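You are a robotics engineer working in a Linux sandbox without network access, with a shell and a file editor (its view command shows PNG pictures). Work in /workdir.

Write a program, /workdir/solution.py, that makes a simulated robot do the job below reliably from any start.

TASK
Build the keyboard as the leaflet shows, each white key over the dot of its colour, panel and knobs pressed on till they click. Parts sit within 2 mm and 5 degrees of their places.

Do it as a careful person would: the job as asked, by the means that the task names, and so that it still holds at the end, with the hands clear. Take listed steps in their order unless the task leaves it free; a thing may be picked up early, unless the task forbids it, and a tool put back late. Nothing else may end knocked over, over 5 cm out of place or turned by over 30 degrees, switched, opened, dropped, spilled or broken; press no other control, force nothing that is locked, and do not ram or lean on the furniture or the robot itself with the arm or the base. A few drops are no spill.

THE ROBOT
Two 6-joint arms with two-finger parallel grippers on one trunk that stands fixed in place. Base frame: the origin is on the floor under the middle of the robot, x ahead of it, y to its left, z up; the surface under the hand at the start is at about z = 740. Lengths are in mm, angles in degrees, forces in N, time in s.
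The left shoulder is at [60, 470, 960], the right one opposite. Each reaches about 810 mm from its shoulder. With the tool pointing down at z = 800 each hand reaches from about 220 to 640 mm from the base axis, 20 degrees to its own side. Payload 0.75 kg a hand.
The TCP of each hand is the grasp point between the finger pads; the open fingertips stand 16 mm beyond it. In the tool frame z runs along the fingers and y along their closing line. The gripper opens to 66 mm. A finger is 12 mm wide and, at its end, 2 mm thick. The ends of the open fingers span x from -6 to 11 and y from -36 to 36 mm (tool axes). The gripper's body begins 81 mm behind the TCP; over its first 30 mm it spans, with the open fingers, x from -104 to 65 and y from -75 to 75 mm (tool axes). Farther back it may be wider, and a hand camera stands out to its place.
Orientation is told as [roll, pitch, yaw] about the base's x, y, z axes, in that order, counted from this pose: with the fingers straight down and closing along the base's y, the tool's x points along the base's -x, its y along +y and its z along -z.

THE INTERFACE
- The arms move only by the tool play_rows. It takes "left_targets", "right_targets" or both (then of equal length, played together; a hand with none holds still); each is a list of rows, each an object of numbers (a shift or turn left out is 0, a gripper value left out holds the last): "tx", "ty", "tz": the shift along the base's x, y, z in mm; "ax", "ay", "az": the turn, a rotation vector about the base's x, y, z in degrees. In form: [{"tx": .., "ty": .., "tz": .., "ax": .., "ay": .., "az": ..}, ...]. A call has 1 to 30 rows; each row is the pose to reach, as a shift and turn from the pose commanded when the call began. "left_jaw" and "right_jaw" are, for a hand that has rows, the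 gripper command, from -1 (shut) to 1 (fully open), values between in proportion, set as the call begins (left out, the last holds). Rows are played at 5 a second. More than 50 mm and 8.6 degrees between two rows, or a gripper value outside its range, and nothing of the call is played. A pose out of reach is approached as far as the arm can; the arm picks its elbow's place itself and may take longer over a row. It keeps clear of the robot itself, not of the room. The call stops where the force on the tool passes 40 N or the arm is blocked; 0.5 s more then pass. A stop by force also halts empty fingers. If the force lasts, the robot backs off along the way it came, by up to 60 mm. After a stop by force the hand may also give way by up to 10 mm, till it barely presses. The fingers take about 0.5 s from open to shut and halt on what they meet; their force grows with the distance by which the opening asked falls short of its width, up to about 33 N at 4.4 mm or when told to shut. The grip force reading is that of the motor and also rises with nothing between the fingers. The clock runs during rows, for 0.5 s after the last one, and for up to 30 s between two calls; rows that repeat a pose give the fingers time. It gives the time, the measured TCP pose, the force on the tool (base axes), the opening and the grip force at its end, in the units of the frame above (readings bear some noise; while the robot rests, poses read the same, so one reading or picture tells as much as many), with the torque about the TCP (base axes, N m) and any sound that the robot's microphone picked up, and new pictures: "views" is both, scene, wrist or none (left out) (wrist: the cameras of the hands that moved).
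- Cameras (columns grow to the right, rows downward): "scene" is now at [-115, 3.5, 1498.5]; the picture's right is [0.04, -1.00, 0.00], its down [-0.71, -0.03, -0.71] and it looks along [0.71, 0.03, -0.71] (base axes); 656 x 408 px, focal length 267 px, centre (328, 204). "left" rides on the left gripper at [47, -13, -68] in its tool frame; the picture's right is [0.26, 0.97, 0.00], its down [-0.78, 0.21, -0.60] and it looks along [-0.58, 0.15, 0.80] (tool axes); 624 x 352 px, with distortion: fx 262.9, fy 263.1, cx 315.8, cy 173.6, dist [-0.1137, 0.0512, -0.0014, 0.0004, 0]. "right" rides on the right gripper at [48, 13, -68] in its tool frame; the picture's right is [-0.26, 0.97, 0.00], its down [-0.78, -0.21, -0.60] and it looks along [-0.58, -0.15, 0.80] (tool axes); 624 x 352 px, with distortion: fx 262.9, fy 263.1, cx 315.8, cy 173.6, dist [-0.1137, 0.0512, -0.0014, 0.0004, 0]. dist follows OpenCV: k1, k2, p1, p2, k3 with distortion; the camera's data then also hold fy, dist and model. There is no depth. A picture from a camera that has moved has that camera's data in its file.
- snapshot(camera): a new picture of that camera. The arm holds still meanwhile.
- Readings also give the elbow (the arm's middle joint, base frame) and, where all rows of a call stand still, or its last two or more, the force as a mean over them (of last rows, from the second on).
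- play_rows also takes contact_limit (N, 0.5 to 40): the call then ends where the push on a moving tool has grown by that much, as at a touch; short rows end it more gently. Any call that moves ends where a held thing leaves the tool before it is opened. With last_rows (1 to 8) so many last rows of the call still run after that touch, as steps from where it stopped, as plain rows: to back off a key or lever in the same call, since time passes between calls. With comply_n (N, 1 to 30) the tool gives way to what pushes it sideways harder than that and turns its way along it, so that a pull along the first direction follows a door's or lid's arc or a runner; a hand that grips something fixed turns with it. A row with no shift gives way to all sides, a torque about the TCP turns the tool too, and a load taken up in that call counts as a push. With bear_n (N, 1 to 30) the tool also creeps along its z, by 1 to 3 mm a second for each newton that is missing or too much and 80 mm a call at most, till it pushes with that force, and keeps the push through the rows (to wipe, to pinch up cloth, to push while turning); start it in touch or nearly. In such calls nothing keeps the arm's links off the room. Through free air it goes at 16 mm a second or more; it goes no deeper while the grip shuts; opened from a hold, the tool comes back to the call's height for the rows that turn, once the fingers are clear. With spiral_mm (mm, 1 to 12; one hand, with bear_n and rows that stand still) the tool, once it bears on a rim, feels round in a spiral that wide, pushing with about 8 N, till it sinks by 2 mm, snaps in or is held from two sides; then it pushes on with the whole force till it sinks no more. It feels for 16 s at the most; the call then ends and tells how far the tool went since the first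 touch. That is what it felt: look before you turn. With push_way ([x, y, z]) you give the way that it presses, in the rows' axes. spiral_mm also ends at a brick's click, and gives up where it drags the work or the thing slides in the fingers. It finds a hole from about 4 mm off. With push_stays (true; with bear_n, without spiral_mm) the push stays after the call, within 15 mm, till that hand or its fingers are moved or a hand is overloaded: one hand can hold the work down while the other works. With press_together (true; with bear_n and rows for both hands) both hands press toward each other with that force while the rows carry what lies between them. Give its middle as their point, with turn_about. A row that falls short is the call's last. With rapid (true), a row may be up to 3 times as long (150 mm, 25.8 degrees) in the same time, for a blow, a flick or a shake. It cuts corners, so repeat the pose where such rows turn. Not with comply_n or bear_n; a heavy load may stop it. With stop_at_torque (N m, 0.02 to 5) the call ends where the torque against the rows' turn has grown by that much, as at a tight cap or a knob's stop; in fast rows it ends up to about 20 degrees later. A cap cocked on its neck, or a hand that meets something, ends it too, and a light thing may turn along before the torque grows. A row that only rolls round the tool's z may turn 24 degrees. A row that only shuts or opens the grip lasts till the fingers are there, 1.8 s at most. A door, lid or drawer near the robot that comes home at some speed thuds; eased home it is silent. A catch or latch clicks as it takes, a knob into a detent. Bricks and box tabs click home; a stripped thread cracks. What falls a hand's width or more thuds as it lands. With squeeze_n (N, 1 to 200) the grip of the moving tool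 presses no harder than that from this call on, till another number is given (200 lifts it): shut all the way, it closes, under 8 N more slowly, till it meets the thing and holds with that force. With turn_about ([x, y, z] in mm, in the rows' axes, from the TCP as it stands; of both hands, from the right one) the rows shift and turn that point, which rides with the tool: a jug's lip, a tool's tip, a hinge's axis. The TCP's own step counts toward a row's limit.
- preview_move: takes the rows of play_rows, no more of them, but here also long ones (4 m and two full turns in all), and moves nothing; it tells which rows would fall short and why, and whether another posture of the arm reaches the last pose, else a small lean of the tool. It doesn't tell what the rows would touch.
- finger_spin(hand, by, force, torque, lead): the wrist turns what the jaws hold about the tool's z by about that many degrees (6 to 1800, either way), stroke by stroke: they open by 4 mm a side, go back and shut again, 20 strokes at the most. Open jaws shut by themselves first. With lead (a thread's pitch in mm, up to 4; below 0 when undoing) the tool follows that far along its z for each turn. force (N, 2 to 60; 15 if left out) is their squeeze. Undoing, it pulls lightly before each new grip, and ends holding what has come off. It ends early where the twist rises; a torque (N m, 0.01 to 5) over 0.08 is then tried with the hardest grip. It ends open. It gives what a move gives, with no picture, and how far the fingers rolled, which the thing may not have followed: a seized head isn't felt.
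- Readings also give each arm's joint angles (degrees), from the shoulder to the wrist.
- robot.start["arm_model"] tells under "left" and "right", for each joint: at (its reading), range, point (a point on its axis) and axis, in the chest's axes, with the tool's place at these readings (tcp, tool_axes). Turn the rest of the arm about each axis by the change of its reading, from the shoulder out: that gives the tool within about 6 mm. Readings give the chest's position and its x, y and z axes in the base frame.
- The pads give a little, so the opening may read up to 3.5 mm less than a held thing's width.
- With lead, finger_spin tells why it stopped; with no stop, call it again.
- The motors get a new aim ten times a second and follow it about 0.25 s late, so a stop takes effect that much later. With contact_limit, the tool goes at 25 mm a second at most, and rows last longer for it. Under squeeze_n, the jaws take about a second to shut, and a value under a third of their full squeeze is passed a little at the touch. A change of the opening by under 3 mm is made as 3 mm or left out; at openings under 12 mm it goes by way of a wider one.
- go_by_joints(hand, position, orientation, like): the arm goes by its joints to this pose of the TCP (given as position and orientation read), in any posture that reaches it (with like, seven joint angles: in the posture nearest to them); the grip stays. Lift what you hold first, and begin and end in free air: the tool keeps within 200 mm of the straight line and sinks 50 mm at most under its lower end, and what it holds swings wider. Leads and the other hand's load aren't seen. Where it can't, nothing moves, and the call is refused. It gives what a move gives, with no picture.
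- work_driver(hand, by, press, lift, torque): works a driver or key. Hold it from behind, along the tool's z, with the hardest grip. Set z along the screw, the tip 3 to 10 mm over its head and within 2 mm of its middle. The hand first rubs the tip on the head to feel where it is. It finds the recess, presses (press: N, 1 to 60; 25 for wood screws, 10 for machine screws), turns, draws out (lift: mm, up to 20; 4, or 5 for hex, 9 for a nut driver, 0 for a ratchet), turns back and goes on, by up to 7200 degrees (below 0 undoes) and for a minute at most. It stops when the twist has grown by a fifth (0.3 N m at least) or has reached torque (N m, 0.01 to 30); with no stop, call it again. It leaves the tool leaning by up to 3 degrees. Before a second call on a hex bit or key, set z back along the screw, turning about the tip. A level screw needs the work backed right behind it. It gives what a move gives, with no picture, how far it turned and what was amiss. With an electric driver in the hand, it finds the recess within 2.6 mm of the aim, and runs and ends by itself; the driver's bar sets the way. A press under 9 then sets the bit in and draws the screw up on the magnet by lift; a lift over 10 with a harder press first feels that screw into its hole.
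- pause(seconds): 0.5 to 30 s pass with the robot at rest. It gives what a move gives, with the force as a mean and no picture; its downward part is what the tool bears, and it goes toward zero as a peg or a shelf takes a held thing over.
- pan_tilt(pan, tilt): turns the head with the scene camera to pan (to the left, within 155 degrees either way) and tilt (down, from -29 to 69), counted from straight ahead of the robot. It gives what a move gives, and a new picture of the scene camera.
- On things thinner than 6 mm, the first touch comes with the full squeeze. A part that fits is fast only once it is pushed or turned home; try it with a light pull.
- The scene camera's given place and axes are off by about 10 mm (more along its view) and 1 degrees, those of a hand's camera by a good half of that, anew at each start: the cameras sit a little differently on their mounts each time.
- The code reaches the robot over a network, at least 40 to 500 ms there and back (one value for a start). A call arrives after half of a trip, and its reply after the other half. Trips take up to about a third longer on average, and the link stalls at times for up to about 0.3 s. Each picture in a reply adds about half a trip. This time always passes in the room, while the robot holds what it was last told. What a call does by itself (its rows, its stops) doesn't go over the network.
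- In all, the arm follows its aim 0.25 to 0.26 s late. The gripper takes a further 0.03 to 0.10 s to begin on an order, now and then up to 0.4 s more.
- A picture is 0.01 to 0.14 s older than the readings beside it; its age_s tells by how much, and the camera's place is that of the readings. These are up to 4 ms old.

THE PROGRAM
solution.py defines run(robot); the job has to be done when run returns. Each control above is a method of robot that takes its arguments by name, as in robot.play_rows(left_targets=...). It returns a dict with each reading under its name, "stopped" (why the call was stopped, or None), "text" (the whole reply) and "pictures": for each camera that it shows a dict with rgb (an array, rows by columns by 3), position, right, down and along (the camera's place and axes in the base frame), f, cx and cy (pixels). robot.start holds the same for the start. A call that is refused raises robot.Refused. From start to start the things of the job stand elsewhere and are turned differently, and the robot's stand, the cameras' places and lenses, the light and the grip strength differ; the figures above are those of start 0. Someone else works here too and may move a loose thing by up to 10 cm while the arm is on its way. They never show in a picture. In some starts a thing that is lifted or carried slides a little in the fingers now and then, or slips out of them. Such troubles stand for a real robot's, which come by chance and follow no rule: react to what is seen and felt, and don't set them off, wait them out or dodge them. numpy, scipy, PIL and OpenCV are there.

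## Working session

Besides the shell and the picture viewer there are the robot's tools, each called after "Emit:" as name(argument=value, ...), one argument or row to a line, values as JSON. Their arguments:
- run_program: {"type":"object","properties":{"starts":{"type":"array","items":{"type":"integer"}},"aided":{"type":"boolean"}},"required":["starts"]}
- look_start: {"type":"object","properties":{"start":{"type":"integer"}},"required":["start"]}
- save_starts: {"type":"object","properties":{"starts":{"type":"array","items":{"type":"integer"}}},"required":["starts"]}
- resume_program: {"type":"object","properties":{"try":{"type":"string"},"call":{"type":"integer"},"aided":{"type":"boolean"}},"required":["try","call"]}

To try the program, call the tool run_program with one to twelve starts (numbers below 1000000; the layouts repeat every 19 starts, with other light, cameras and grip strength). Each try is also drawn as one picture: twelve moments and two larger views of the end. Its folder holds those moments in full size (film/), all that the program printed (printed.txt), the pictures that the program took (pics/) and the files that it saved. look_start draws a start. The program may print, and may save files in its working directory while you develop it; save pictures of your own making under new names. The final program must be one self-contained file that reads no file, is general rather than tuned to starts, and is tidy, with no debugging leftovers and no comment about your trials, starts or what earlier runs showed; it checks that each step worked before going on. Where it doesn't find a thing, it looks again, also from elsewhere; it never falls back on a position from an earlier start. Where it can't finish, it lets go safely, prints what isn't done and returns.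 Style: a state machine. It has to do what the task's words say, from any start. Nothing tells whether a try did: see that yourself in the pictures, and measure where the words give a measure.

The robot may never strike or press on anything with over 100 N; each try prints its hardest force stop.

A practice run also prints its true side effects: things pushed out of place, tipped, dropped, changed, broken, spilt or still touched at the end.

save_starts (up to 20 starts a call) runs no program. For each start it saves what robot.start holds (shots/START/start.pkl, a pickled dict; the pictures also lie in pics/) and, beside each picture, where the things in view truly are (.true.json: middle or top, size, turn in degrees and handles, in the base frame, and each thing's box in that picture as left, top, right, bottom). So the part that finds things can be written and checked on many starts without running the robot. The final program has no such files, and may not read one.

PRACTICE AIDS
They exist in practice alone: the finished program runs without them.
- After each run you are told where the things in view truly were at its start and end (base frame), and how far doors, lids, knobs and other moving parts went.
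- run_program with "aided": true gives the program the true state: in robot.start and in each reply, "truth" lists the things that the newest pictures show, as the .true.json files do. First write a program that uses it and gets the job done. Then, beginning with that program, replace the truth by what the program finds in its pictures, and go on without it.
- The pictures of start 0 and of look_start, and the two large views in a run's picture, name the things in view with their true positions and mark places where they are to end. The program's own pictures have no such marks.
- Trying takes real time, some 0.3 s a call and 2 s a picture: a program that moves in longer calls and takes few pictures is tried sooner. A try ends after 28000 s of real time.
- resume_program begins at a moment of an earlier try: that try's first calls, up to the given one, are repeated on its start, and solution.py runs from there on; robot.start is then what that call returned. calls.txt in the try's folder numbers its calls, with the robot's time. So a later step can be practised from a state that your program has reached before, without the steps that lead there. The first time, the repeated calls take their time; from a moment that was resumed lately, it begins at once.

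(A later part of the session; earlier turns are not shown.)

```bash
cd /workdir; cat src/60_finding.py
```

```text
# ---------------------------------------------------------------- finding the loose parts

# How much of the red, green and blue light each key's dot takes away.
DOTS = [(0.28, 1.18, 1.29), (0.06, 0.49, 0.95), (0.03, 0.14, 0.85), (0.87, 0.49, 0.89),
        (1.07, 0.40, 0.42), (1.02, 0.79, 0.38), (0.63, 0.97, 0.43), (0.01, 0.26, 0.19)]
PALE = WHITE_KEYS + [STRIP, PANEL]
TIPPED = {BLACK_KEY: (90, -90), WHEEL: (68, -68), STRIP: (), PANEL: (),
          **{key: (25, -25, 90, -90, 180) for key in WHITE_KEYS}}
FLOORS = {STRIP: (8, 0), PANEL: (8, 0), WHEEL: (1.5,)}
SPIN_AXIS = {KNOB: 2, WHEEL: 1}
# The share of its edges that a part usually shows; black on black, many don't.
CLARITY = {BLACK_KEY: 0.85, WHEEL: 0.72}
CLOSE = 240.0
KNOB_AXES = [SAME, turn('y', 180)] + [turn('z', yaw) @ turn('y', tilt) for tilt in (30, 60, 90, 120) for yaw in range(0, 360, 30)]


class Thing:
    """A part that was seen. `sure` is false for a white key whose dot has not been read; a `fallen` one lies in or against the case."""

    def __init__(self, shape, pose, quality, sure=True, distance=0.0, square=True, fallen=False):
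        self.shape, self.pose, self.quality, self.sure = shape, squared(shape, pose) if square else pose, quality, sure
        self.fallen = fallen
        self.distance, self.rank = distance, quality + 0.2 * sure - distance / 1000

    @property
    def middle(self):
        return apply(self.pose, self.shape.middle)

    @property
    def bottom(self):
        return apply(self.pose, self.shape.corners)[:, 2].min()

    @property
    def on_stand(self):
        return self.shape in (STRIP, PANEL, WHEEL) and self.pose[2, 2] > 0.98 and self.bottom > MAT_Z + (-3 if self.shape is WHEEL else 4)

    def overlaps(self, other):
        core = self.shape.middle + np.linspace(-0.4, 0.4, 21)[:, None] * (self.shape.high - self.shape.low) * longest(self.shape)
        level = shift(z=other.middle[2] - self.middle[2]) @ self.pose
        return (other.shape.depth(apply(inv(other.pose) @ level, core)) > -2).mean() > 0.25


def longest(shape):
    return np.eye(3)[np.argmax(shape.high - shape.low)]


def squared(shape, pose):
    """Of the poses in which a symmetric part looks the same, the plainest."""
    if shape in (STRIP, WHEEL) and pose[1, 1] < 0:
        pose = pose @ turn('z', 180)
    if shape is WHEEL:
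        return pose @ turn('y', np.degrees(np.arctan2(pose[2, 0], pose[2, 2])))
    if shape is KNOB:
        way = pose[0, :2] if abs(pose[2, 2]) > 0.8 else (pose[2, 1], -pose[2, 0])
        return pose @ turn('z', heading(way))
    return pose


def resting(shape, axes, x, y, floor):
    """The pose with these axes whose middle is over a point and whose lowest corner is on a floor."""
    middle = apply(axes, shape.middle)
    return shift(x - middle[0], y - middle[1], floor - apply(axes, shape.corners)[:, 2].min()) @ axes


def freedom(shape, pose, across, height, tilt, yaw):
    """A spread that is given for level and upright ways, in the shape's own frame."""
    upright = pose[2, :3] ** 2
    spread = np.r_[across ** (1 - upright) * height ** upright, tilt ** (1 - upright) * yaw ** upright]
    if shape in SPIN_AXIS:
        spread[3 + SPIN_AXIS[shape]] = 0.001
    if shape is STRIP:
        spread[4] = 0.1
    return spread


def mark_mismatch(view, shape, pose):
    """How unlike its own a white key's dot or a knob's end looks (under 1: like it), or None if that isn't in sight."""
    def colour(x, radius, z):
        pixels = view.project(apply(pose, np.c_[circle(x, 0, radius, 16), np.full(16, z)]))
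        free = view.is_free(pixels)
        return np.maximum(np.median(view.colours(pixels[None, free])[0], 0), 1) if free.mean() > 0.7 else None

    ray = apply(inv(pose), view.pose[:3, 3]) - shape.middle
    facing = ray[2] / norm(ray)
    if shape in WHITE_KEYS and facing > 0.35:
        white, dot = colour(1.0, 5.8, 15.7), colour(-18.1, 5.8, 15.7)
        if white is not None and dot is not None:
            taken, own = np.log(white / dot) + 1e-6, DOTS[WHITE_KEYS.index(shape)]
            return max(angle_between(taken, own) / 14, abs(np.log(norm(taken) / norm(own))) / 1.25)
    end = colour(0, 4.5, 16.0 * (facing > 0)) if shape is KNOB and abs(facing) > 0.3 else None
    if end is None:
        return None
    body = view.paint(np.zeros_like(view.free), shape, pose)
    around = cv2.dilate(body, np.ones((15, 15))) > body
    middling = max(0.42 * np.median(view.rgb[around, 1]), 1.7 * np.percentile(view.rgb[body > 0, 1], 20))
    return (middling / end[1]) ** np.sign(facing)


def capped(views, pose):
    """Whether the views bear out which end of a knob is its cap."""
    mismatches = [mismatch for mismatch in (mark_mismatch(view, KNOB, pose) for view in views) if mismatch is not None]
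    return np.prod(mismatches) < 1


class Search:
    """Finds parts in one view: light and dark patches are matched with outlines, then fitted edge by edge."""

    def __init__(self, view, bench):
        self.view, self.bench, self.known, self.hints = view, bench, bench.fixtures(), []
        self.scale = view.f / norm(view.ground(view.centre - (0, 50), MAT_Z) - view.pose[:3, 3])
        ground = view.ground(np.indices(view.free.shape)[::-1].transpose(1, 2, 0), MAT_Z + 3)
        inland = bench.inland(ground)
        self.rim = inland < 0
        self.open = view.free * (inland > -18) * (norm(ground - view.pose[:3, 3]) < 1.8 * (view.pose[2, 3] - MAT_Z))
        for shape, pose in self.known:
            self.cover(shape, pose)
        red, green, blue = cv2.split(cv2.GaussianBlur(view.rgb, (0, 0), 0.7).clip(8, 255))
        usual = np.median(green[self.open > 0]) if self.open.any() else 128
        around = cv2.medianBlur(np.uint8(np.where(self.open > 0, green, usual)), min(int(70 * self.scale), 120) * 2 + 1)
        contrast = np.log(green / around)
        warmth, greenness = np.log((red + 10) / (blue + 10)), np.log((green + 10) / np.sqrt((red + 10) * (blue + 10)))
        mat = (self.open > 0) & (np.abs(warmth) < 0.2) & (np.abs(contrast) < 0.1)
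        warmth -= np.median(warmth[mat]) if mat.sum() > 2000 else 0
        grey = np.minimum((0.32 - np.abs(warmth - 0.03)) / 0.06, (0.11 - np.abs(greenness - 0.02)) / 0.03)
        self.light = np.minimum((contrast - 0.15) / 0.08, grey).clip(-1, 1).astype(np.float32)
        brown = np.minimum((0.5 - np.abs(warmth - 0.2)) / 0.1, (0.16 - np.abs(greenness - 0.04)) / 0.04)
        self.dark = np.min([(-0.42 - contrast) / 0.3, brown, inland - 8], 0).clip(-1, 1).astype(np.float32)

    def cover(self, shape, pose):
        self.open[cv2.dilate(self.view.paint(np.zeros_like(self.open), shape, pose), np.ones((5, 5))) > 0] = 0

    def shows(self, place):
        return self.view.is_free(self.view.project(place + np.c_[circle(0, 0, 15, 8), np.zeros(8)])).all()

    def patches(self, evidence):
        """Each patch that nothing known explains, the largest first: its place, its area and whether it runs off the table."""
        solid = cv2.morphologyEx(np.uint8(evidence > 0) * self.open, cv2.MORPH_OPEN, np.ones((int(2.5 * self.scale) + 2,) * 2))
        count, labels, stats, centres = cv2.connectedComponentsWithStats(solid)
        for k in sorted(range(1, count), key=lambda k: -stats[k, 4]):
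            place = self.view.ground(centres[k], MAT_Z + 10)
            away = place - self.view.pose[:3, 3]
            area = stats[k, 4] * (away @ self.view.pose[:3, 2]) ** 3 / self.view.f ** 2 / -away[2]
            if area * (evidence[labels == k] > 0.7).mean() > 70:
                yield place, area, k in labels[self.rim]

    def lying(self, shape, axes, place, lift=0):
        pose = resting(shape, axes, *place[:2], 0)
        return shift(z=self.bench.floor(apply(pose, shape.corners)).mean() + lift) @ pose

    def outlines(self, shape, poses, reach):
        evidence = (self.light if shape in PALE else self.dark) * self.open
        return match(self.view, evidence, [(shape, 1)], poses, int(reach * self.scale) + 1, top_only=shape in PALE)

    def fill(self, shape, pose):
        """The part of the outline that is in sight, and the part of that which has the shape's tone."""
        stamp = self.view.paint(np.zeros_like(self.open), shape, pose, top_only=shape in PALE) * self.open > 0
        pixels = self.view.project(apply(pose, shape.samples[:, :3]))
        seen = self.view.is_free(pixels).mean() * stamp.any()
        if shape is KNOB:
            evidence = np.maximum(self.light, self.dark) if (self.dark[stamp] > 0).sum() > 0.06 * stamp.sum() else self.dark
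        else:
            evidence = self.light if shape in PALE else self.dark
        return seen, (evidence[stamp] > -0.5).sum() / (stamp.sum() + 1)

    def fit(self, shape, pose, tries=3):
        """The thing that a guess leads to. One view tells height and tilt only for pale parts, or from close by."""
        distance = norm(apply(pose, shape.middle) - self.view.pose[:3, 3])
        spread = freedom(shape, pose, 8, *((6, 5) if shape in PALE else (1.5, 2) if distance < CLOSE else (0.1, 0.3)), 5)
        near = [item for item in self.known if norm(apply(item[1], item[0].middle) - pose[:3, 3]) < 60 + norm(item[0].high - item[0].low)]
        fit = best_fit([(self.view, shape, near)], pose, spread, np.minimum(spread, (3, 1, 1, 2, 1, 1)), tries, (6, 4, 2.5, 2))
        seen, fill = self.fill(shape, fit.pose)
        quality = min((fit.share + fit.ends) / 2 / CLARITY.get(shape, 1), 1) * min(1, seen + 0.1) * min(1, fill / (0.7 if shape in PALE else 0.55))
        mismatch, sure = mark_mismatch(self.view, shape, fit.pose), True
        if shape in WHITE_KEYS:
            sure = mismatch is not None and mismatch < 1
            quality *= 1 - 0.05 * mismatch if sure else 0.5 if fit.pose[2, 2] > 0.6 else 0.9
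        if shape is KNOB:
            quality *= (0.85 if mismatch is None else 0.6 if mismatch > 1 else 1) * (1 - self.spill(shape, fit.pose))
        corners, ray = apply(fit.pose, shape.corners), self.view.pose[:3, 3] - fit.pose[:3, 3]
        sunk = (self.bench.floor(corners).min() - corners[:, 2]).max()
        quality *= -50 < sunk < 12 and self.bench.inland(apply(fit.pose, shape.middle)) > -5
        return Thing(shape, shift(*ray / ray[2] * max(sunk, 0)) @ fit.pose, quality, sure, distance)

    def spill(self, shape, pose):
        """The part of an outline's surroundings that is as black as the shape itself."""
        stamp = self.view.paint(np.zeros_like(self.open), shape, pose)
        inner, outer = (cv2.dilate(stamp, np.ones((2 * int(gap * self.scale) + 3,) * 2)) for gap in (2, 7))
        return (self.dark * self.open > 0.9)[outer > inner].sum() / ((outer > inner).sum() + 1) * 2

    def explain(self, shapes, model, place, reach, turns, lift=0):
        """Finds where a model's outline fits near a place, then tries the shapes there, first level, then tipped."""
        poses = [self.lying(model, turn('z', yaw), place, lift) for yaw in turns]
        score, pose = max(self.outlines(model, poses, reach), key=lambda result: result[0], default=(0, None))
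        seen, fill = self.fill(model, pose) if score > 0 else (0, 0)
        if seen < 0.6 or fill < (0.5 if model in PALE else 0.4):
            return []
        middle, yaws = apply(pose, model.middle), heading(pose[:3, 0]) + np.linspace(-0.6, 0.6, 5) * turns.step
        things = []
        for rolls in ((0,), TIPPED[model]):
            guesses = []
            for shape, roll, back in itertools.product(shapes, rolls, (0, 180)):
                poses = [self.lying(shape, turn('z', yaw + back) @ turn('x', roll), middle, lift) for yaw in yaws[::1 + (len(rolls) > 2)]]
                for score, pose in self.outlines(shape, poses, 12)[:1]:
                    mismatch = mark_mismatch(self.view, shape, pose)
                    guesses.append((score * (1 if mismatch is None else 2 if mismatch < 1.5 else 0.8), shape, pose))
            guesses.sort(key=lambda guess: -guess[0])
            things += [self.fit(shape, pose) for _, shape, pose in guesses[:2 * len(rolls)]]
            if any(thing.quality > 0.7 for thing in things):
                break
        return things

    def light_things(self, place, area, shapes):
        things, whites = [], [shape for shape in shapes if shape in WHITE_KEYS]
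        if KNOB in shapes and area < 300:
            things.append(self.fit(KNOB, self.lying(KNOB, SAME, place)))
        if PANEL in shapes and area > 4000:
            things += self.explain([PANEL], PANEL, place, 50, range(0, 180, 5), 8)
        if whites and 500 < area and not any(thing.quality > 0.7 for thing in things):
            things += self.explain(whites, WHITE_KEYS[1], place, 40, range(0, 360, 7))
        if STRIP in shapes and 500 < area and not any(thing.quality > 0.7 for thing in things):
            things += self.explain([STRIP], STRIP, place, 60, range(0, 180, 4), 8)
        return things

    def dark_things(self, place, area, shapes):
        things = []
        if BLACK_KEY in shapes and area > 150:
            things += self.explain([BLACK_KEY], BLACK_KEY, place, 35, range(0, 360, 10))
        if WHEEL in shapes and 300 < area < 3000 and not any(thing.quality > 0.8 for thing in things):
            things += self.explain([WHEEL], WHEEL, place, 15, range(0, 180, 10), 5)
        if KNOB in shapes and area < 700 and not any(thing.quality > 0.7 for thing in things):
            for roll, yaws in ((0, [0]), (180, [0]), (90, range(0, 360, 20))):
                poses = [self.lying(KNOB, turn('z', yaw) @ turn('x', roll), place) for yaw in yaws]
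                things += [self.fit(KNOB, pose, 2) for score, pose in self.outlines(KNOB, poses, 10)[:8] if score > 0]
        return things

    def find(self, shapes):
        """The things of these shapes. Patches left unexplained become hints."""
        found = []
        for evidence, explain in ((self.light, self.light_things), (self.dark, self.dark_things)):
            tried = []
            while len(tried) < 16:
                patch = next((patch for patch in self.patches(evidence) if all(norm(patch[0] - old) > 3 for old in tried)), None)
                if patch is None:
                    break
                place, area, runs_off = patch
                tried.append(place)
                best = max([] if runs_off and area > 4000 else explain(place, area, shapes), key=lambda thing: thing.quality, default=None)
                if best is not None and best.quality > 0.5:
                    found.append(best)
                    self.known.append((best.shape, best.pose))
                    self.cover(best.shape, best.pose)
                elif not runs_off:
                    self.hints.append((place, area))
        return found


class Bench:
    """What is known of the table: the case, the parts fitted to it, the loose parts and unexplained patches."""

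    def __init__(self, case):
        self.case = self.mat = case
        self.fitted, self.things, self.hints, self.stands, self.failed = [], [], [], [], []
        self.missing = [STRIP, *WHITE_KEYS, *[BLACK_KEY] * 5, WHEEL, PANEL, *[KNOB] * 3]

    def inland(self, points):
        """How far points lie within the part of the table that is searched."""
        return TABLE.depth(apply(inv(self.mat), points))

    def floor(self, points):
        """The height of the mat or the table under points."""
        on_mat = MAT.depth(apply(inv(self.mat), points) * (1, 1, 0) + (0, 0, MAT_LEVEL - 1)) > 0
        return self.mat[2, 3] + np.where(on_mat, MAT_LEVEL, TABLE_LEVEL)

    def fixtures(self):
        return [(CASE_HULL, self.case)] + [(shape, self.case) for shape in self.fitted]

    def observe(self, view):
        """Brings the list of loose things up to date with a view."""
        search = Search(view, self)
        pool, settled = [], []
        for thing in self.things:
            seen, fill = (0, 0) if thing.fallen else search.fill(thing.shape, thing.pose)
            again = [search.fit(thing.shape, thing.pose)] if seen > 0.6 else []
            gone = seen > 0.6 and again[0].distance < max(1.1 * thing.distance, 350) and max(
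                [fill] + [search.fill(thing.shape, pose)[1] for _, pose in search.outlines(thing.shape, [thing.pose], 6)]) < 0.4
            if seen > 0.8 and again[0].distance < max(0.9 * thing.distance, CLOSE):
                thing.rank -= 0.2
            pool += [other for other in again if other.quality > 0.5] + [thing] * int(thing.rank > 0 and not gone)
            settled += [other for other in again if other.quality > 0.8 and other.sure]
        for thing in settled:
            search.cover(thing.shape, thing.pose)
        fresh = search.find(list(dict.fromkeys(self.missing)))
        self.things = []
        for thing in sorted(pool + fresh, key=lambda thing: -thing.rank):
            twins = sum(other.shape is thing.shape and other.sure for other in self.things)
            if twins < self.missing.count(thing.shape) + (not thing.sure) and not any(
                    thing.overlaps(other) or other.overlaps(thing) for other in self.things):
                self.things.append(thing)
        self.hints = [hint for hint in self.hints if norm(hint[0] - view.pose[:3, 3]) > 350 or not search.shows(hint[0])]
        self.hints = [hint for hint in self.hints if all(norm(hint[0] - new[0]) > 25 for new in search.hints)] + search.hints

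    def odd_places(self):
        """Where the patches lie that belong to no known thing, the largest first."""
        return [place for place, _ in sorted(self.hints, key=lambda hint: -hint[1])
                if all(thing.shape.depth(apply(inv(thing.pose), place)) < -15 for thing in self.things)]

    def doubts(self):
        """The places that call for a closer look."""
        vague = [thing for thing in self.things if thing.distance > CLOSE and (thing.quality < 0.7 or thing.pose[2, 2] < 0.9 or not thing.sure)]
        return [thing.middle for thing in vague] + self.odd_places()[:6 * (len(self.things) - len(vague) < len(self.missing))]

    def measure(self, thing, side, above):
        """Fixes a thing's pose from two views. Tells whether it was found in both."""
        shape, others = thing.shape, self.surroundings(self.case) + [
            (other.shape, other.pose) for other in self.things if other is not thing and norm(other.middle - thing.middle) < 130]
        sights, middle = [(side, shape, others), (above, shape, others)], shift(*thing.middle)
        guesses = [thing.pose] + [middle @ turn('z', 180) @ inv(middle) @ thing.pose] * (shape in (BLACK_KEY, PANEL))
        more = [guess @ shift(*slide * longest(shape)) for guess in guesses for slide in (-24, -12, 12, 24) if shape not in SPIN_AXIS]
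        if shape is KNOB:
            more = [middle @ axes @ shift(*-shape.middle) for axes in KNOB_AXES]
        fits = []
        for batch in (guesses, more):
            for guess in batch:
                spread = freedom(shape, guess, 6, 6, *((12, 12) if shape is KNOB else (5, 5)))
                fits.append(best_fit(sights, guess, spread, spread * 0.35, 2 if len(batch) > 8 else 6, (8, 5, 4, 3)))
            both = max(fits, key=lambda fit: fit.merit * (1 if shape is not KNOB or capped((side, above), fit.pose) else 0.6))
            if both.ends > 0.4 and (shape is not KNOB or both.pose[2, 2] > 0.98 and both.share > 0.65):
                break
        pose, exact = self.settled(shape, both.pose, 3.5 if shape in PALE else 10 if shape is KNOB else 6)
        spread = freedom(shape, pose, 3, *((0.1, 0.2) if exact else (0.7, 1)), 2)
        fits = [best_fit([sight], pose, spread, spread * 0.4, 4) for sight in sights]
        self.shares = [fit.share for fit in fits]
        if min(fit.share for fit in fits) < (0.5 if shape is KNOB else 0.35):
            return False
        thing.pose = squared(shape, fits[1].pose)
        return norm(fits[0].pose[:3, 3] - fits[1].pose[:3, 3]) < 4 and (shape is not KNOB or capped((side, above), pose))

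    def settled(self, shape, pose, tilt):
        """A pose that is within a tilt of lying flat on the mat, the table or a stand, made exactly so; and whether it was."""
        local = inv(self.case) @ pose
        if shape is KNOB:
            local = squared(shape, local)
        up = np.round(local[2, :3]) * (np.abs(local[2, :3]).max() > np.cos(np.radians(tilt)))
        if up.any():
            axes = frame((0, 0, 0), Rotation.align_vectors([(0, 0, 1)], [local[:3, :3] @ up])[0].as_matrix() @ local[:3, :3])
            middle = apply(local, shape.middle)
            for floor in MAT_LEVEL + np.array(FLOORS.get(shape, (0, TABLE_LEVEL - MAT_LEVEL))):
                flat = resting(shape, axes, *middle[:2], floor)
                if abs(apply(flat, shape.middle)[2] - middle[2]) < 3.5:
                    return self.case @ flat, True
        return pose, False

    def surroundings(self, case):
        return [(shape, case) for shape in (CASE, *self.fitted)]

    def fit_case(self, view, guess, others):
        """The case's pose in a close view, from its own edges and those of the parts on it; or None."""
        items = self.surroundings(guess)
        sights = [(view, shape, [item for item in items if item[0] is not shape] + others) for shape, _ in items]
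        fit = best_fit(sights, guess, (3, 3, 3, 1, 1, 1), (1.5, 1.5, 1, 0.2, 0.2, 0.2), 3)
        if fit.share < 0.58:
            wide = best_fit(sights, guess, (8, 8, 3, 1, 1, 3), (4, 4, 1, 0.2, 0.2, 1.5), 10, (8, 5, 3, 2, 2))
            fit = wide if wide.merit > 1.2 * fit.merit else fit
        self.share = fit.share
        return fit.pose if fit.share > 0.35 and fit.count > 40 else None

    def seated(self, view, shape, slot, case):
        """Whether a view shows a part in its slot, and no other pose nearby explains the view much better."""
        sights = [(view, shape, self.surroundings(case))]
        tight = best_fit(sights, case @ slot, freedom(shape, slot, 0.5, 0.4, 0.3, 0.4), 0.3, 3, (3, 2, 2))
        free = best_fit(sights, shift(z=4) @ case @ slot, freedom(shape, slot, 0.5, 4, 2, 0.4), freedom(shape, slot, 0.3, 3, 1.5, 0.3), 10, (3, 2, 2))
        rise = seating(shape, inv(case @ slot) @ free.pose)[1]
        self.verdict = tight.share, tight.count, free.merit / (tight.merit + 1e-6), seating(shape, inv(case @ slot) @ free.pose)
        return tight.share > (0.6 if shape in PALE else 0.28) and (free.merit < 1.25 * tight.merit or rise < 2)

    def move_case(self, seen):
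        motion = untwist(inv(self.case) @ seen)
        self.case = self.case @ shift(*motion[:2]) @ turn('z', motion[5])

    def take(self, thing):
        self.things.remove(thing)
        if thing.on_stand:
            self.stands.append((STANDS[thing.shape], thing.pose))

    def install(self, shape, slot):
        self.missing.remove(shape)
        self.fitted.append(shape.moved(slot))
```

```bash
cd /workdir; cat exp/dev.py exp/pre.py exp/drop.py; cat tools/brief.py; cat tools/pics.py
```

```text
# ======== development wrapper
import io, time, traceback, types, base64, zlib
NAMES=['red','orange','yellow','green','teal','blue','purple','pink']
KNOWN={'strip':STRIP,'black':BLACK_KEY,'wheel':WHEEL,'panel':PANEL,'knob':KNOB,**dict(zip(NAMES,WHITE_KEYS))}
def nm(shape): return next((k for k,v in KNOWN.items() if v is shape),'?')
REG={**KNOWN,**{'stand'+nm(k):v for k,v in STANDS.items()},**{'step%d'%i:s for i,s in enumerate(STEPS)}}
RID={id(v):k for k,v in REG.items()}
CLS={c.__name__:c for c in list(globals().values()) if isinstance(c,type) and c.__module__==Builder.__module__}
class Pk(pickle.Pickler):
    def persistent_id(self,o):
        if id(o) in RID: return ('reg',RID[id(o)])
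        if isinstance(o,Spy): return ('robot',)
        if isinstance(o,types.GeneratorType): return ('none',)
        if isinstance(o,type) and CLS.get(o.__name__) is o: return ('cls',o.__name__)
        if isinstance(o,dict) and 'pictures' in o and 'text' in o: return ('reply',)
        if isinstance(o,Shape) and getattr(o,'_src',None): return ('moved',o._src[0],o._src[1].tolist())
        if isinstance(o,View): return ('none',)
class Up(pickle.Unpickler):
    def persistent_load(self,p):
        if p[0]=='reg': return REG[p[1]]
        if p[0]=='robot': return self.robot
        if p[0]=='cls': return CLS[p[1]]
        if p[0]=='reply': return self.robot.start
        if p[0]=='moved': return REG[p[1]].moved(np.array(p[2]))
def dumps(o):
    f=io.BytesIO(); Pk(f).dump(o); return f.getvalue()
def loads(b,robot):
    u=Up(io.BytesIO(b)); u.robot=robot; return u.load()
_moved=Shape.moved
def moved(self,pose):
    o=_moved(self,pose); o._src=(RID[id(self)],pose.copy()) if id(self) in RID else None; return o
Shape.moved=moved
def slim(rep):
    s=dict(rep); s['pictures']={c:{k:v for k,v in p.items() if k!='rgb'} for c,p in rep.get('pictures',{}).items()}; return s
class Spy:
    def __init__(self,robot):
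        self._r=robot; self.start=robot.start; self.Refused=robot.Refused; self.calls=[('start',{},slim(robot.start))]; self.t=robot.start['t']
    @property
    def n(self): return len(self.calls)-1
    def __getattr__(self,name):
        f=getattr(self._r,name)
        def g(**kw):
            try: rep=f(**kw)
            except self.Refused as e:
                self.calls.append((name,kw,str(e))); raise
            self.calls.append((name,kw,slim(rep))); self.t=rep.get('t',self.t)
            odd=[l for l in rep['text'].split('\n') if any(w in l.lower() for w in ('sound','click','thud','heard','stopped','short','slid','left the'))]
            if odd: print('   !!',self.n,' | '.join(odd)[:300])
            return rep
        return g
SPY=[None]; VIEWS=[]; STATES=[]
def hook(cls,name,after,before=None):
    f=getattr(cls,name)
    def g(self,*a,**k):
        pre=before(self,*a,**k) if before else None
        r=f(self,*a,**k); after(self,r,pre,*a,**k); return r
    g.__name__=name; setattr(cls,name,g)
def fm(x,p=1): return np.array2string(np.asarray(x,float),precision=p,floatmode='fixed',separator=' ').replace('\n','')
def _v(self,r,pre):
    r.n=SPY[0].n; r.side=self.side; VIEWS.append((r.n,self.side,r.pose,self.tool,self.width))
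hook(Arm,'view',_v)
hook(Load,'measure',lambda s,r,pre,view,tool,*a,**k: print('    held',view.n,'share %.2f'%r,'change',fm(untwist(inv(pre@s.site)@s.held@s.site))),lambda s,*a,**k: s.held.copy())
hook(Bench,'fit_case',lambda s,r,pre,view,guess,*a,**k: print('    case',view.n,'%.2f'%s.share,None if r is None else fm(untwist(inv(guess)@r),2)))
hook(Bench,'measure',lambda s,r,pre,thing,side,above: print('    measure',side.n,above.n,r,fm(s.shares,2),nm(thing.shape),fm(untwist(inv(pre)@thing.pose)),'at',fm(untwist(inv(s.case)@thing.pose))),lambda s,thing,*a: thing.pose.copy())
def listing(b): return ' '.join('%s%s(%.0f,%.0f q%.2f)'%(nm(t.shape),'' if t.sure else '?',*apply(inv(b.case),t.middle)[:2],t.quality) for t in b.things)
hook(Bench,'observe',lambda s,r,pre,view,*a,**k: print('    observe',view.n,view.side,'gone:',[nm(t.shape) for t in pre if not any(o.shape is t.shape and norm(o.middle-t.middle)<8 for o in s.things)],'new:',[(nm(t.shape)+'?'*(not t.sure),round(float(t.quality),2)) for t in s.things if not any(o.shape is t.shape and norm(o.middle-t.middle)<8 for o in pre)]),lambda s,*a,**k:list(s.things))
hook(Bench,'seated',lambda s,r,pre,view,*a,**k: print('    seated',view.n,r,getattr(s,'verdict',None) and '%.2f n%.0f x%.2f'%s.verdict[:3]),lambda s,*a,**k: setattr(s,'verdict',None))
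hook(Calibration,'add',lambda s,r,pre,arm,view,fit: print('    cal',view.n,arm.side,'%.2f'%fit.share))
hook(Arm,'press',lambda s,r,pre,tool,force,**k: print('    press',SPY[0].n,force,'F',s.reply[s.side+'_contact_force'],'moved',fm(apply(s.tool,TIP)-apply(tool,TIP),2),'dq',fm(s.joints-s.solve(tool),2),'cmd',fm(s.inverse(s.aim)-s.joints-s.sag(s.joints)-s.trim,2)))
hook(Arm,'grip',lambda s,r,pre,width,*a,**k: print('    grip',SPY[0].n,'%.1f'%width,'->',s.width,s.reply[s.side+'_finger_force']))
hook(Arm,'sink',lambda s,r,pre,tool,drop=0.0,down=DOWNWARD,*a,**k: print('    sink',SPY[0].n,'drop %.1f lag %.1f'%(drop,r),'miss',fm(apply(s.tool,TIP)-apply(tool,TIP)-np.multiply(down,drop),2),fm(untwist(inv(tool)@s.tool)[3:]),'q',fm(s.joints,0),'F',s.reply[s.side+'_contact_force']))
hook(Rummage,'find',lambda s,r,pre,*a: print('    rummage',[v.n for v in s.views],'share %.2f'%r.share,fm(untwist(inv(s.bench.case)@r.pose),0)))
_seating=seating
def seating(shape,pose):
    r=_seating(shape,pose); print('    seating aside %.2f rise %.2f'%r,fm(untwist(pose),2)); return r
def watch(name):
    f=getattr(Builder,name)
    def g(self):
        STATES.append((name,SPY[0].n,dumps(self)))
        print('%s call %d t=%.0f cpu=%.0f'%(name.upper(),SPY[0].n,SPY[0].t,time.process_time()),self.arm.side,self.steps[0].name if self.steps else '')
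        r=f(self)
        if name in ('survey',): print('   ',listing(self.bench))
        if name in ('choose','inspect') and r.__name__ in ('inspect','pick'):
            g_=self.grip; print('    ->',self.arm.side,nm(self.thing.shape),fm(untwist(inv(self.bench.case)@self.thing.pose),0),'cost %.1f fit %.1f'%(g_['cost'],g_['fitting']),'site',fm(g_['site'][:3,3]),'lean %.0f'%np.degrees(np.arccos(-(self.thing.pose@g_['pose'])[2,2])),'open %.0f'%g_['opening'])
        if name in ('next_step',): save()
        return r
    g.__name__=name; setattr(Builder,name,g)
for _n in 'calibrate survey next_step choose find rummage inspect pick drag relocate carry stage hand_over lost approach peck release press check done mend review back_off give_up finish'.split():
    if hasattr(Builder,_n): watch(_n)
def save():
    if type(SPY[0]._r).__name__!='Fake': pickle.dump(dict(calls=SPY[0].calls,views=VIEWS,states=STATES),open('log.pkl','wb'))
def start_key(robot): return round(robot.start['right_position'][0]+robot.start['left_position'][1])
def run(robot):
    spy=SPY[0]=Spy(robot)
    try:
        b=setup(spy) if 'setup' in globals() else None
        (b or Builder(spy)).run()
    except Exception:
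        print(traceback.format_exc()); builtins.print('CRASH',traceback.format_exc()[-600:])
    finally:
        print('END call %d t=%.0f cpu=%.0f'%(spy.n,spy.t,time.process_time())); save()
import pickle, builtins
np.set_printoptions(linewidth=200,suppress=True,precision=2)
def print(*a):
    with open('out.txt','a') as f: builtins.print(*a,file=f)

CONFIG={(336.4, -248.6, 283.8, 59.3): (120, ('strip', 'wheel', 'knob'), ['strip', 'wheel', 'knob 1']), (345.7, -74.6, 345.9, 234.8): (122, ('red', 'orange', 'panel', 'knob'), ['red', 'orange', 'panel']), (314.0, -164.5, 333.2, 119.4): (126, ('green', 'black key 1', 'knob'), ['green', 'black key 1', 'knob 2']), (349.5, -53.3, 356.9, 219.3): (132, ('yellow', 'pink', 'knob'), ['pink']), (329.5, -130.7, 321.3, 148.3): (125, None, ['blue', 'black key 2', 'black key 4', 'wheel']), (334.1, -115.8, 319.9, 152.1): (117, None, ['yellow', 'teal', 'black key 3', 'panel', 'knob 2'])}
DROPS=[]; RNG=[None]
def setup(robot):
    k=np.r_[robot.start['right_position'][:2],robot.start['left_position'][:2]]
    key=min(CONFIG,key=lambda c:norm(k-c)); b=Builder(robot)
    if norm(k-key)>2: return b
    s,want,drops=CONFIG[key]; DROPS[:]=drops; RNG[0]=np.random.default_rng(s)
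    if want: b.steps=[x for x in STEPS if any(w in x.name for w in want)]
    return b
_approach=Builder.approach
def approach(self):
    hit=[d for d in DROPS if d in self.step.name]
    if not hit: return _approach(self)
    DROPS.remove(hit[0]); arm,r=self.arm,RNG[0]; self.case=self.bench.case; self.clicks=sum(a.clicks for a in self.arms)
    for _ in range(200):
        mid=apply(self.case,(r.uniform(0,135),r.uniform(-95,135),r.uniform(65,90))); P=self.case@self.slot
        P=shift(*mid)@turn('z',r.normal()*30)@turn('x',r.normal()*10)@turn('y',r.normal()*8)@frame((0,0,0),P[:3,:3])@shift(*-self.step.shape.middle)
        tool=P@inv(arm.load.held)
        if np.isfinite(Relief(self.bench).cost(arm,(shift(z=-10)@tool)[None],[OPEN]))[0]: break
    arm.travel(tool); print('DROP call',SPY[0].n,'t=0',fm(untwist(inv(self.case)@P),0)); arm.grip(OPEN,4); arm.grip(0,3)
    return self.lost
Builder.approach=approach
_give_up=Builder.give_up
def give_up(self):
    if self.bench is None or len(self.steps)<2: return _give_up(self)
    _give_up(self); self.steps.pop(0); return self.next_step
Builder.give_up=give_up
import sys,re
# brief.py run [from call] [to call]: compact log
t=open('/workdir/runs/%s/out.txt'%sys.argv[1]).read().split('\n'); lo=int(sys.argv[2]) if len(sys.argv)>2 else 0; hi=int(sys.argv[3]) if len(sys.argv)>3 else 10**9
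full=len(sys.argv)>2; n=0; line=''
for l in t:
    m=re.match(r'([A-Z_]+) call (\d+) t=(\d+)',l)
    if m: n=int(m[2])
    if not lo<=n<=hi: continue
    if full:
        l=re.sub(r' +',' ',l).replace('[ ','[').replace(' call ',' ').replace('. ',' ').replace('.]',']'); l=re.sub(r' cpu=\d+','',l)
        if l.startswith(' grip') and 'v' not in sys.argv[-1]: l=' g '+l.split()[4]
        print(l[:200]); continue
    if m:
        if m[1]=='NEXT_STEP': print(line); line='%s t=%s %s:'%(m[2],m[3],' '.join(l.split()[6:]))
        else: line+=' '+{'CHOOSE':'c','INSPECT':'i','PICK':'p'+(l.split()+['?']*3)[5][0].upper(),'CARRY':'','APPROACH':'a','PECK':'k','RELEASE':'r','CHECK':'ch'}.get(m[1],m[1]+'@'+m[2])
    elif 'seating' in l: line+='(%.1f,%.1f)'%(float(l.split()[2]),float(l.split()[4]))
    elif '!!' in l: line+=' <'+l.strip()[3:70]+'>'
    elif l and l[0]!=' ' and 'in its place' not in l: line+=' ['+l[:90]+']'
print(re.sub(' +',' ',line))
from replay import *
# pics.py run n1,n2 [scale] [cols] [flags t=things f=fingers n=no case] [crop l,t,r,b]
a=sys.argv; R=Run(a[1]); fl=a[5] if len(a)>5 else ''
montage([R.pic(int(n),float(a[3]) if len(a)>3 else 1.0,'n' not in fl,'t' in fl,.55 if 'g' in fl else .8,eval(a[6]) if len(a)>6 else None,'f' in fl) for n in a[2].split(',')],int(a[4]) if len(a)>4 else 3)
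```

```bash
cd /workdir; python3 tools/brief.py 021_start120; python3 tools/brief.py 021_start120 225 290 | head -90
```

```text
 CALIBRATE@0 SURVEY@24
44 t=193 contact strip: c i pR  DROP@52 LOST@54 FIND@54 RUMMAGE@55 c FIND@59 RUMMAGE@76 c FIND@81 RUMMAGE@86(152.6,2.2) c FIND@90 c FIND@91 c FIND@92 c FIND@94 c FIND@95 c FIND@97 c FIND@98 c FIND@99 c FIND@100 c FIND@101 c GIVE_UP@102 [not done: contact strip, wheel, knob 1, knob 2, knob 3]
102 t=483 wheel: c i pR  DROP@111 LOST@113 FIND@113 RUMMAGE@114(172.3,-8.5)(172.3,-8.5) c i RUMMAGE@120(172.4,-8.9)(172.4,-8.9) c i pR c i RUMMAGE@134(152.3,-8.9)(152.3,-8.9) c i RUMMAGE@140(152.5,-9.0)(152.5,-9.0) c i RUMMAGE@146(152.5,-8.5)(152.5,-8.5) c i RUMMAGE@152 c i RUMMAGE@158 c i RUMMAGE@164 c GIVE_UP@168 [not done: wheel, knob 1, knob 2, knob 3]
168 t=753 knob 1: c i pR  DROP@176 LOST@178 FIND@178 c i pR  a k(0.6,10.1) k(2.3,10.3) k(2.6,11.2) k(0.8,6.5)(0.7,2.5) r PRESS@206 <213 heard: snap> ch(0.4,-1.4)(0.4,-1.4) DONE@216
216 t=868 knob 2: c i pR STAGE@224 c i c i pL STAGE@240 <244 left hand out of reach, approached as far as the arm can: row 5> [stopped: out of reach] BACK_OFF@244 STAGE@245 <249 left hand out of reach, approached as far as the arm can: row 7> [stopped: out of reach] BACK_OFF@249 STAGE@250 <252 left hand out of reach, approached as far as the arm can: row 8> [stopped: out of reach] BACK_OFF@252 STAGE@253 <255 left hand out of reach, approached as far as the arm can: row 8> [stopped: out of reach] BACK_OFF@255 STAGE@256 <258 left hand out of reach, approached as far as the arm can: row 8> [stopped: out of reach] BACK_OFF@258 STAGE@259 <262 left hand out of reach, approached as far as the arm can: row 8> [stopped: out of reach] BACK_OFF@262 STAGE@263 <265 left hand out of reach, approached as far as the arm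 can: row 8> [stopped: out of reach] BACK_OFF@265 STAGE@266 <268 left hand out of reach, approached as far as the arm can: row 7> [stopped: out of reach] GIVE_UP@268 [not done: knob 2, knob 3] STAGE@268 <270 left hand out of reach, approached as far as the arm can: row 8> [stopped: out of reach] GIVE_UP@270 [not done: knob 2, knob 3] STAGE@270 <272 left hand out of reach, approached as far as the arm can: row 8> [stopped: out of reach] GIVE_UP@272 [not done: knob 2, knob 3] STAGE@272 <274 left hand out of reach, approached as far as the arm can: row 8> [stopped: out of reach] GIVE_UP@274 [not done: knob 2, knob 3] STAGE@274 <276 left hand out of reach, approached as far as the arm can: row 8> [stopped: out of reach] END@276
CHOOSE 230 t=912 right knob 2
 -> left knob [-46 130 -1 -1 127 127] cost 0.0 fit inf site [0.0 1.8 7.8] lean 12 open 32
INSPECT 231 t=917 left knob 2
 observe 232 left gone: [] new: []
 measure 232 233 False [0.76 0.75] knob [-0.3 0.5 -0.2 1.0 0.1 0.0] at [-45.9 130.9 -0.8 1.4 -127.2 -127.0]
 observe 233 left gone: [] new: []
CHOOSE 233 t=931 left knob 2
 -> left knob [-46 131 -1 2 -130 -124] cost 0.0 fit inf site [0.0 1.8 7.8] lean 14 open 32
INSPECT 233 t=931 left knob 2
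 observe 234 left gone: [] new: []
 measure 234 235 True [0.77 0.75] knob [-0.9 0.5 -0.5 1.0 0.8 0.0] at [-45.6 131.0 -0.8 1.2 -127.3 -127.1]
 -> left knob [-46 131 -1 1 -127 -127] cost 0.0 fit inf site [0.0 1.8 7.8] lean 12 open 32
PICK 235 t=946 left knob 2
 sink 238 drop 11.0 lag -1.6 miss [-2.20 1.54 -1.65] [-0.4 -0.4 -0.3] q [55 45 79 11 47 141] F [-2.0, 2.2, 2.8]
 g 17.4
 held 240 share 0.76 change [-0.5 0.1 -0.0 0.0 2.1 0.2]
CARRY 240 t=957 left knob 2
STAGE 240 t=957 left knob 2
 !! 244 left hand out of reach, approached as far as the arm can: row 5 (row 5: the arm would meet the robot's body; short by 4.0 mm and 0.0 degrees)
stopped: out of reach
BACK_OFF 244 t=970 left knob 2
CARRY 245 t=972 left knob 2
STAGE 245 t=972 left knob 2
 !! 249 left hand out of reach, approached as far as the arm can: row 7 (row 7: the arm would meet the robot's body; short by 4.0 mm and 0.0 degrees)
stopped: out of reach
BACK_OFF 249 t=982 left knob 2
CARRY 250 t=985 left knob 2
STAGE 250 t=985 left knob 2
 !! 252 left hand out of reach, approached as far as the arm can: row 8 (row 8: the arm would meet the robot's body; short by 6.0 mm and 0.0 degrees)
stopped: out of reach
BACK_OFF 252 t=991 left knob 2
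CARRY 253 t=993 left knob 2
STAGE 253 t=993 left knob 2
 !! 255 left hand out of reach, approached as far as the arm can: row 8 (row 8: the arm would meet the robot's body; short by 6.0 mm and 0.0 degrees)
stopped: out of reach
BACK_OFF 255 t=999 left knob 2
CARRY 256 t=1001 left knob 2
STAGE 256 t=1001 left knob 2
 !! 258 left hand out of reach, approached as far as the arm can: row 8 (row 8: the arm would meet the robot's body; short by 6.0 mm and 0.0 degrees)
stopped: out of reach
BACK_OFF 258 t=1008 left knob 2
CARRY 259 t=1010 left knob 2
STAGE 259 t=1010 left knob 2
 !! 262 left hand out of reach, approached as far as the arm can: row 8 (row 8: the arm would meet the robot's body; short by 6.0 mm and 0.0 degrees)
stopped: out of reach
BACK_OFF 262 t=1018 left knob 2
CARRY 263 t=1020 left knob 2
STAGE 263 t=1020 left knob 2
 !! 265 left hand out of reach, approached as far as the arm can: row 8 (row 8: the arm would meet the robot's body; short by 5.0 mm and 0.0 degrees)
stopped: out of reach
BACK_OFF 265 t=1026 left knob 2
CARRY 266 t=1028 left knob 2
STAGE 266 t=1028 left knob 2
 !! 268 left hand out of reach, approached as far as the arm can: row 7 (row 7: the arm would meet the robot's body; short by 3.0 mm and 0.0 degrees)
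stopped: out of reach
GIVE_UP 268 t=1034 left knob 2
not done: knob 2, knob 3
STAGE 268 t=1034 left knob 2
 !! 270 left hand out of reach, approached as far as the arm can: row 8 (row 8: the arm would meet the robot's body; short by 6.0 mm and 0.0 degrees)
stopped: out of reach
GIVE_UP 270 t=1041 left knob 2
not done: knob 2, knob 3
STAGE 270 t=1041 left knob 2
 !! 272 left hand out of reach, approached as far as the arm can: row 8 (row 8: the arm would meet the robot's body; short by 5.0 mm and 0.0 degrees)
stopped: out of reach
GIVE_UP 272 t=1048 left knob 2
not done: knob 2, knob 3
STAGE 272 t=1048 left knob 2
 !! 274 left hand out of reach, approached as far as the arm can: row 8 (row 8: the arm would meet the robot's body; short by 5.0 mm and 0.0 degrees)
stopped: out of reach
GIVE_UP 274 t=1055 left knob 2
not done: knob 2, knob 3
STAGE 274 t=1055 left knob 2
 !! 276 left hand out of reach, approached as far as the arm can: row 8 (row 8: the arm would meet the robot's body; short by 6.0 mm and 0.0 degrees)
stopped: out of reach
END 276 t=1062
```

```bash
cd /workdir; cat tools/replay.py; cat tools/lib.py; cat tools/chain.py
```

```text
"""Offline replay: R=Run('runs/014_start0'); b,name=R.state(k); getattr(b,name)()"""
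from lib import *
import builtins
exec(compile(open('/workdir/exp/dev.py').read(),'/workdir/exp/dev.py','exec'))
class Refused(Exception): pass
class End(Exception): pass
class Fake:
    replay=1; Refused=Refused
    def __init__(self,run,n): self.run,self.k=run,n; self.start=run.reply(n)
    def __getattr__(self,name):
        def g(**kw):
            self.k+=1
            if self.k>=len(self.run.calls) or self.run.calls[self.k][0]!=name: raise End()
            if isinstance(self.run.calls[self.k][2],str): raise Refused(self.run.calls[self.k][2])
            return self.run.reply(self.k)
        return g
class Run:
    def __init__(self,d):
        self.d=d if d[0]=='/' else '/workdir/runs/'+d; self.__dict__.update(pickle.load(open(self.d+'/log.pkl','rb')))
        self.files={}
        for c in ('left','right','scene'):
            ns=[n for n,x in enumerate(self.calls) if not isinstance(x[2],str) and c in x[2]['pictures']]
            fs=sorted(glob.glob(self.d+'/pics/*_%s.png'%c),key=lambda f:int(os.path.basename(f).split('_')[0]))
            if len(ns)!=len(fs): builtins.print('pictures',c,len(ns),len(fs))
            self.files.update({(n,c):f for n,f in zip(ns,fs)})
    def reply(self,n):
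        r=dict(self.calls[n][2]); r['pictures']={c:dict(p,rgb=cv2.imread(self.files[n,c])[...,::-1].copy()) for c,p in r['pictures'].items() if (n,c) in self.files}
        return r
    def state(self,call,name=None):
        nme,n,blob=[s for s in self.states if s[1]<=call and (name is None or s[0]==name)][-1]
        spy=SPY[0]=Spy(Fake(self,n)); spy.calls=self.calls[:n+1]
        return loads(blob,spy),nme
    def view(self,n):
        _,side,pose,tool,width=[v for v in self.views if v[0]<=n][-1]; n=_
        v=View(self.reply(n)['pictures'][side],pose); v.n,v.side,v.tool,v.width=n,side,tool,width
        fingers=np.zeros_like(v.free)
        for hull in FINGER_HULLS:
            for points in both_fingers(hull,width): fill_hull(fingers,v.project(apply(tool,points)),1)
        v.free[cv2.dilate(fingers,np.ones((9,9),np.uint8))>0]=0
        return v
    def after(self,n):
        nme,k,blob=next(s for s in self.states if s[1]>=n)
        return loads(blob,Spy(Fake(self,0)))
    def pic(self,n,sc=1.0,case=True,things=False,gamma=.8,crop=None,fingers=False):
        v=self.view(n); b=self.after(n); a=b.arms[v.side=='right']; items=[]
        if a.load is not None: items.append((a.load.shape,v.tool@a.load.held))
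        if case and b.bench is not None:
            c=b.case if b.case is not None else b.bench.case; sur=b.bench.surroundings(c)
            items+= [(s,p,[x for x in sur if x[0] is not s]+items[:a.load is not None]) for s,p in sur]
        if things: items+=[(t.shape,t.pose) for t in b.bench.things]
        if fingers: v.free=v.inside; items.append((FingerOutline(v.width),v.tool))
        im=show(v,items,sc=sc,gamma=gamma,crop=crop); cv2.putText(im,str(n),(5,18),0,.6,(0,255,0),2); return im
say=builtins.print
def quiet(): globals()['print']=lambda *a:None
import glob,pickle,sys,os,time,json
_src=''.join(open(f).read() for f in sorted(glob.glob('/workdir/src/*.py')) if os.path.basename(f)<os.environ.get('UPTO','99'))
open('/workdir/v/_all.py','w').write(_src)
exec(compile(_src,'/workdir/v/_all.py','exec'))
np.set_printoptions(linewidth=200,suppress=True,precision=2)
def show(view,items=(),sc=2,crop=None,gamma=1):
    """items: (shape,pose[,blockers])"""
    im=np.clip(view.rgb,0,255); im=(255*(im/255)**gamma).astype(np.uint8)
    im=np.ascontiguousarray(im[...,::-1]); im[view.free==0]=im[view.free==0]*.7+[60,0,0]
    im=cv2.resize(im,None,fx=sc,fy=sc,interpolation=cv2.INTER_CUBIC)
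    for it in items:
        p,_,b=view.visible(*it)
        for q,bb in zip(view.project(apply(it[1],p)),b):
            cv2.circle(im,tuple(np.round(((q+.5)*sc-.5)*16).astype(int)),14,(0,0,255) if bb.any() else (0,255,255),-1,cv2.LINE_AA,4)
    if crop is not None:
        l,t,r,b=[int(max(0,c*sc)) for c in crop]; im=im[t:b,l:r]
    return im
def montage(ims,cols,out='/workdir/v/a.png'):
    h=max(i.shape[0] for i in ims); w=max(i.shape[1] for i in ims); rows=-(-len(ims)//cols)
    M=np.zeros((rows*h,min(cols,len(ims))*w,3),np.uint8)
    for k,i in enumerate(ims):
        if i.ndim==2: i=np.dstack([i]*3)
        M[k//cols*h:k//cols*h+i.shape[0],k%cols*w:k%cols*w+i.shape[1]]=i
    cv2.imwrite(out,M)
def plot(t,y,title='',size=(560,250)):
    w,h=size; im=np.full((h,w,3),255,np.uint8); y=np.asarray(y,float).reshape(len(t),-1); t=np.asarray(t,float)
    lo,hi=y.min(),y.max(); X=lambda v:(40+(v-t.min())/(np.ptp(t)+1e-9)*(w-50)); Y=lambda v:(h-15-(v-lo)/(hi-lo+1e-9)*(h-35))
    st=10**np.floor(np.log10((hi-lo)/2+1e-9)); st*= 5 if (hi-lo)/st>15 else 2 if (hi-lo)/st>8 else 1
    for g in np.arange(np.ceil(lo/st),hi/st+.01)*st:
        cv2.line(im,(40,int(Y(g))),(w,int(Y(g))),(200,200,200)); cv2.putText(im,'%g'%round(g,4),(2,int(Y(g))+4),0,.35,(0,0,0))
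    for k,c in zip(range(y.shape[1]),[(0,0,220),(0,160,0),(220,0,0),(0,160,220),(200,0,200),(90,90,90)]*3):
        p=np.c_[X(t),Y(y[:,k])].astype(np.int32); cv2.polylines(im,[p],False,c,1,cv2.LINE_AA)
        for q in p: cv2.circle(im,tuple(q),2,c,-1)
    cv2.putText(im,title,(50,12),0,.45,(0,0,0)); return im
from plan import *
def chain(s,only=None,jit=None):
    B=layout(s); b=Builder(R); b.bench=B; out=[]; t0=time.time()
    if jit is not None:
        M=shift(*jit[:2]); B.case=B.mat=M@B.case
        for t in B.things: t.pose=M@t.pose
    for st in STEPS[int(os.environ.get('FROM',0)):]:
        b.steps=[st]; b.next_step(); txt=st.name[:3]+':'
        c=[t for t in B.things if t.shape is st.shape]
        if not c: out.append(txt+'none'); B.fitted.append(st.shape.moved(st.slots[0])); continue
        b.use=lambda arm: setattr(b,'arm',arm)
        for k in range(5):
            if b.choose().__name__!='inspect': txt+='NOGRIP'; B.things.remove(c[0]) if c[0] in B.things else 0; break
            a=b.arm; tool=b.thing.pose@b.grip['pose']; a.joints=a.solve(shift(z=32)@tool); a.load=Load(b.thing,b.grip,tool); a.width=a.load.width; B.take(b.thing)
            txt+=a.side[0]+'~'*int(a.load.skewed); r=b.carry().__name__
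            if r=='hand_over':
                pose,g=b.plan; o=b.arms[1-b.arms.index(a)]; old=a.load; a.load=None; a=b.arm=o; a.joints=a.solve(pose@g['pose']); a.load=Load(Thing(st.shape,pose,1,square=False),g,pose@g['pose']); a.load.fits=False; a.load.origin=old.origin; a.width=a.load.width
                txt+='H'; r=b.carry().__name__
            org=a.load.origin; a.load=None
            if r=='approach': break
            if r=='stage':
                txt+='BACK' if b.plan is org else ''
                B.things.append(Thing(st.shape,B.settled(st.shape,b.plan,25)[0],.75)); txt+='(%.0f)'%angle_between(b.plan[:3,2],(0,0,1)) if st.shape is KNOB else ''
            else: txt+=r.upper(); break
        else: txt+='LOOP'
        out.append(txt); B.fitted.append(st.shape.moved(st.slots[0]))
    print(s,round(time.time()-t0),' '.join(out),flush=True)
if __name__=='__main__':
    for s in map(int,sys.argv[1].split(',')): chain(s,jit=np.array(sys.argv[2].split(','),float) if len(sys.argv)>2 else None)
```

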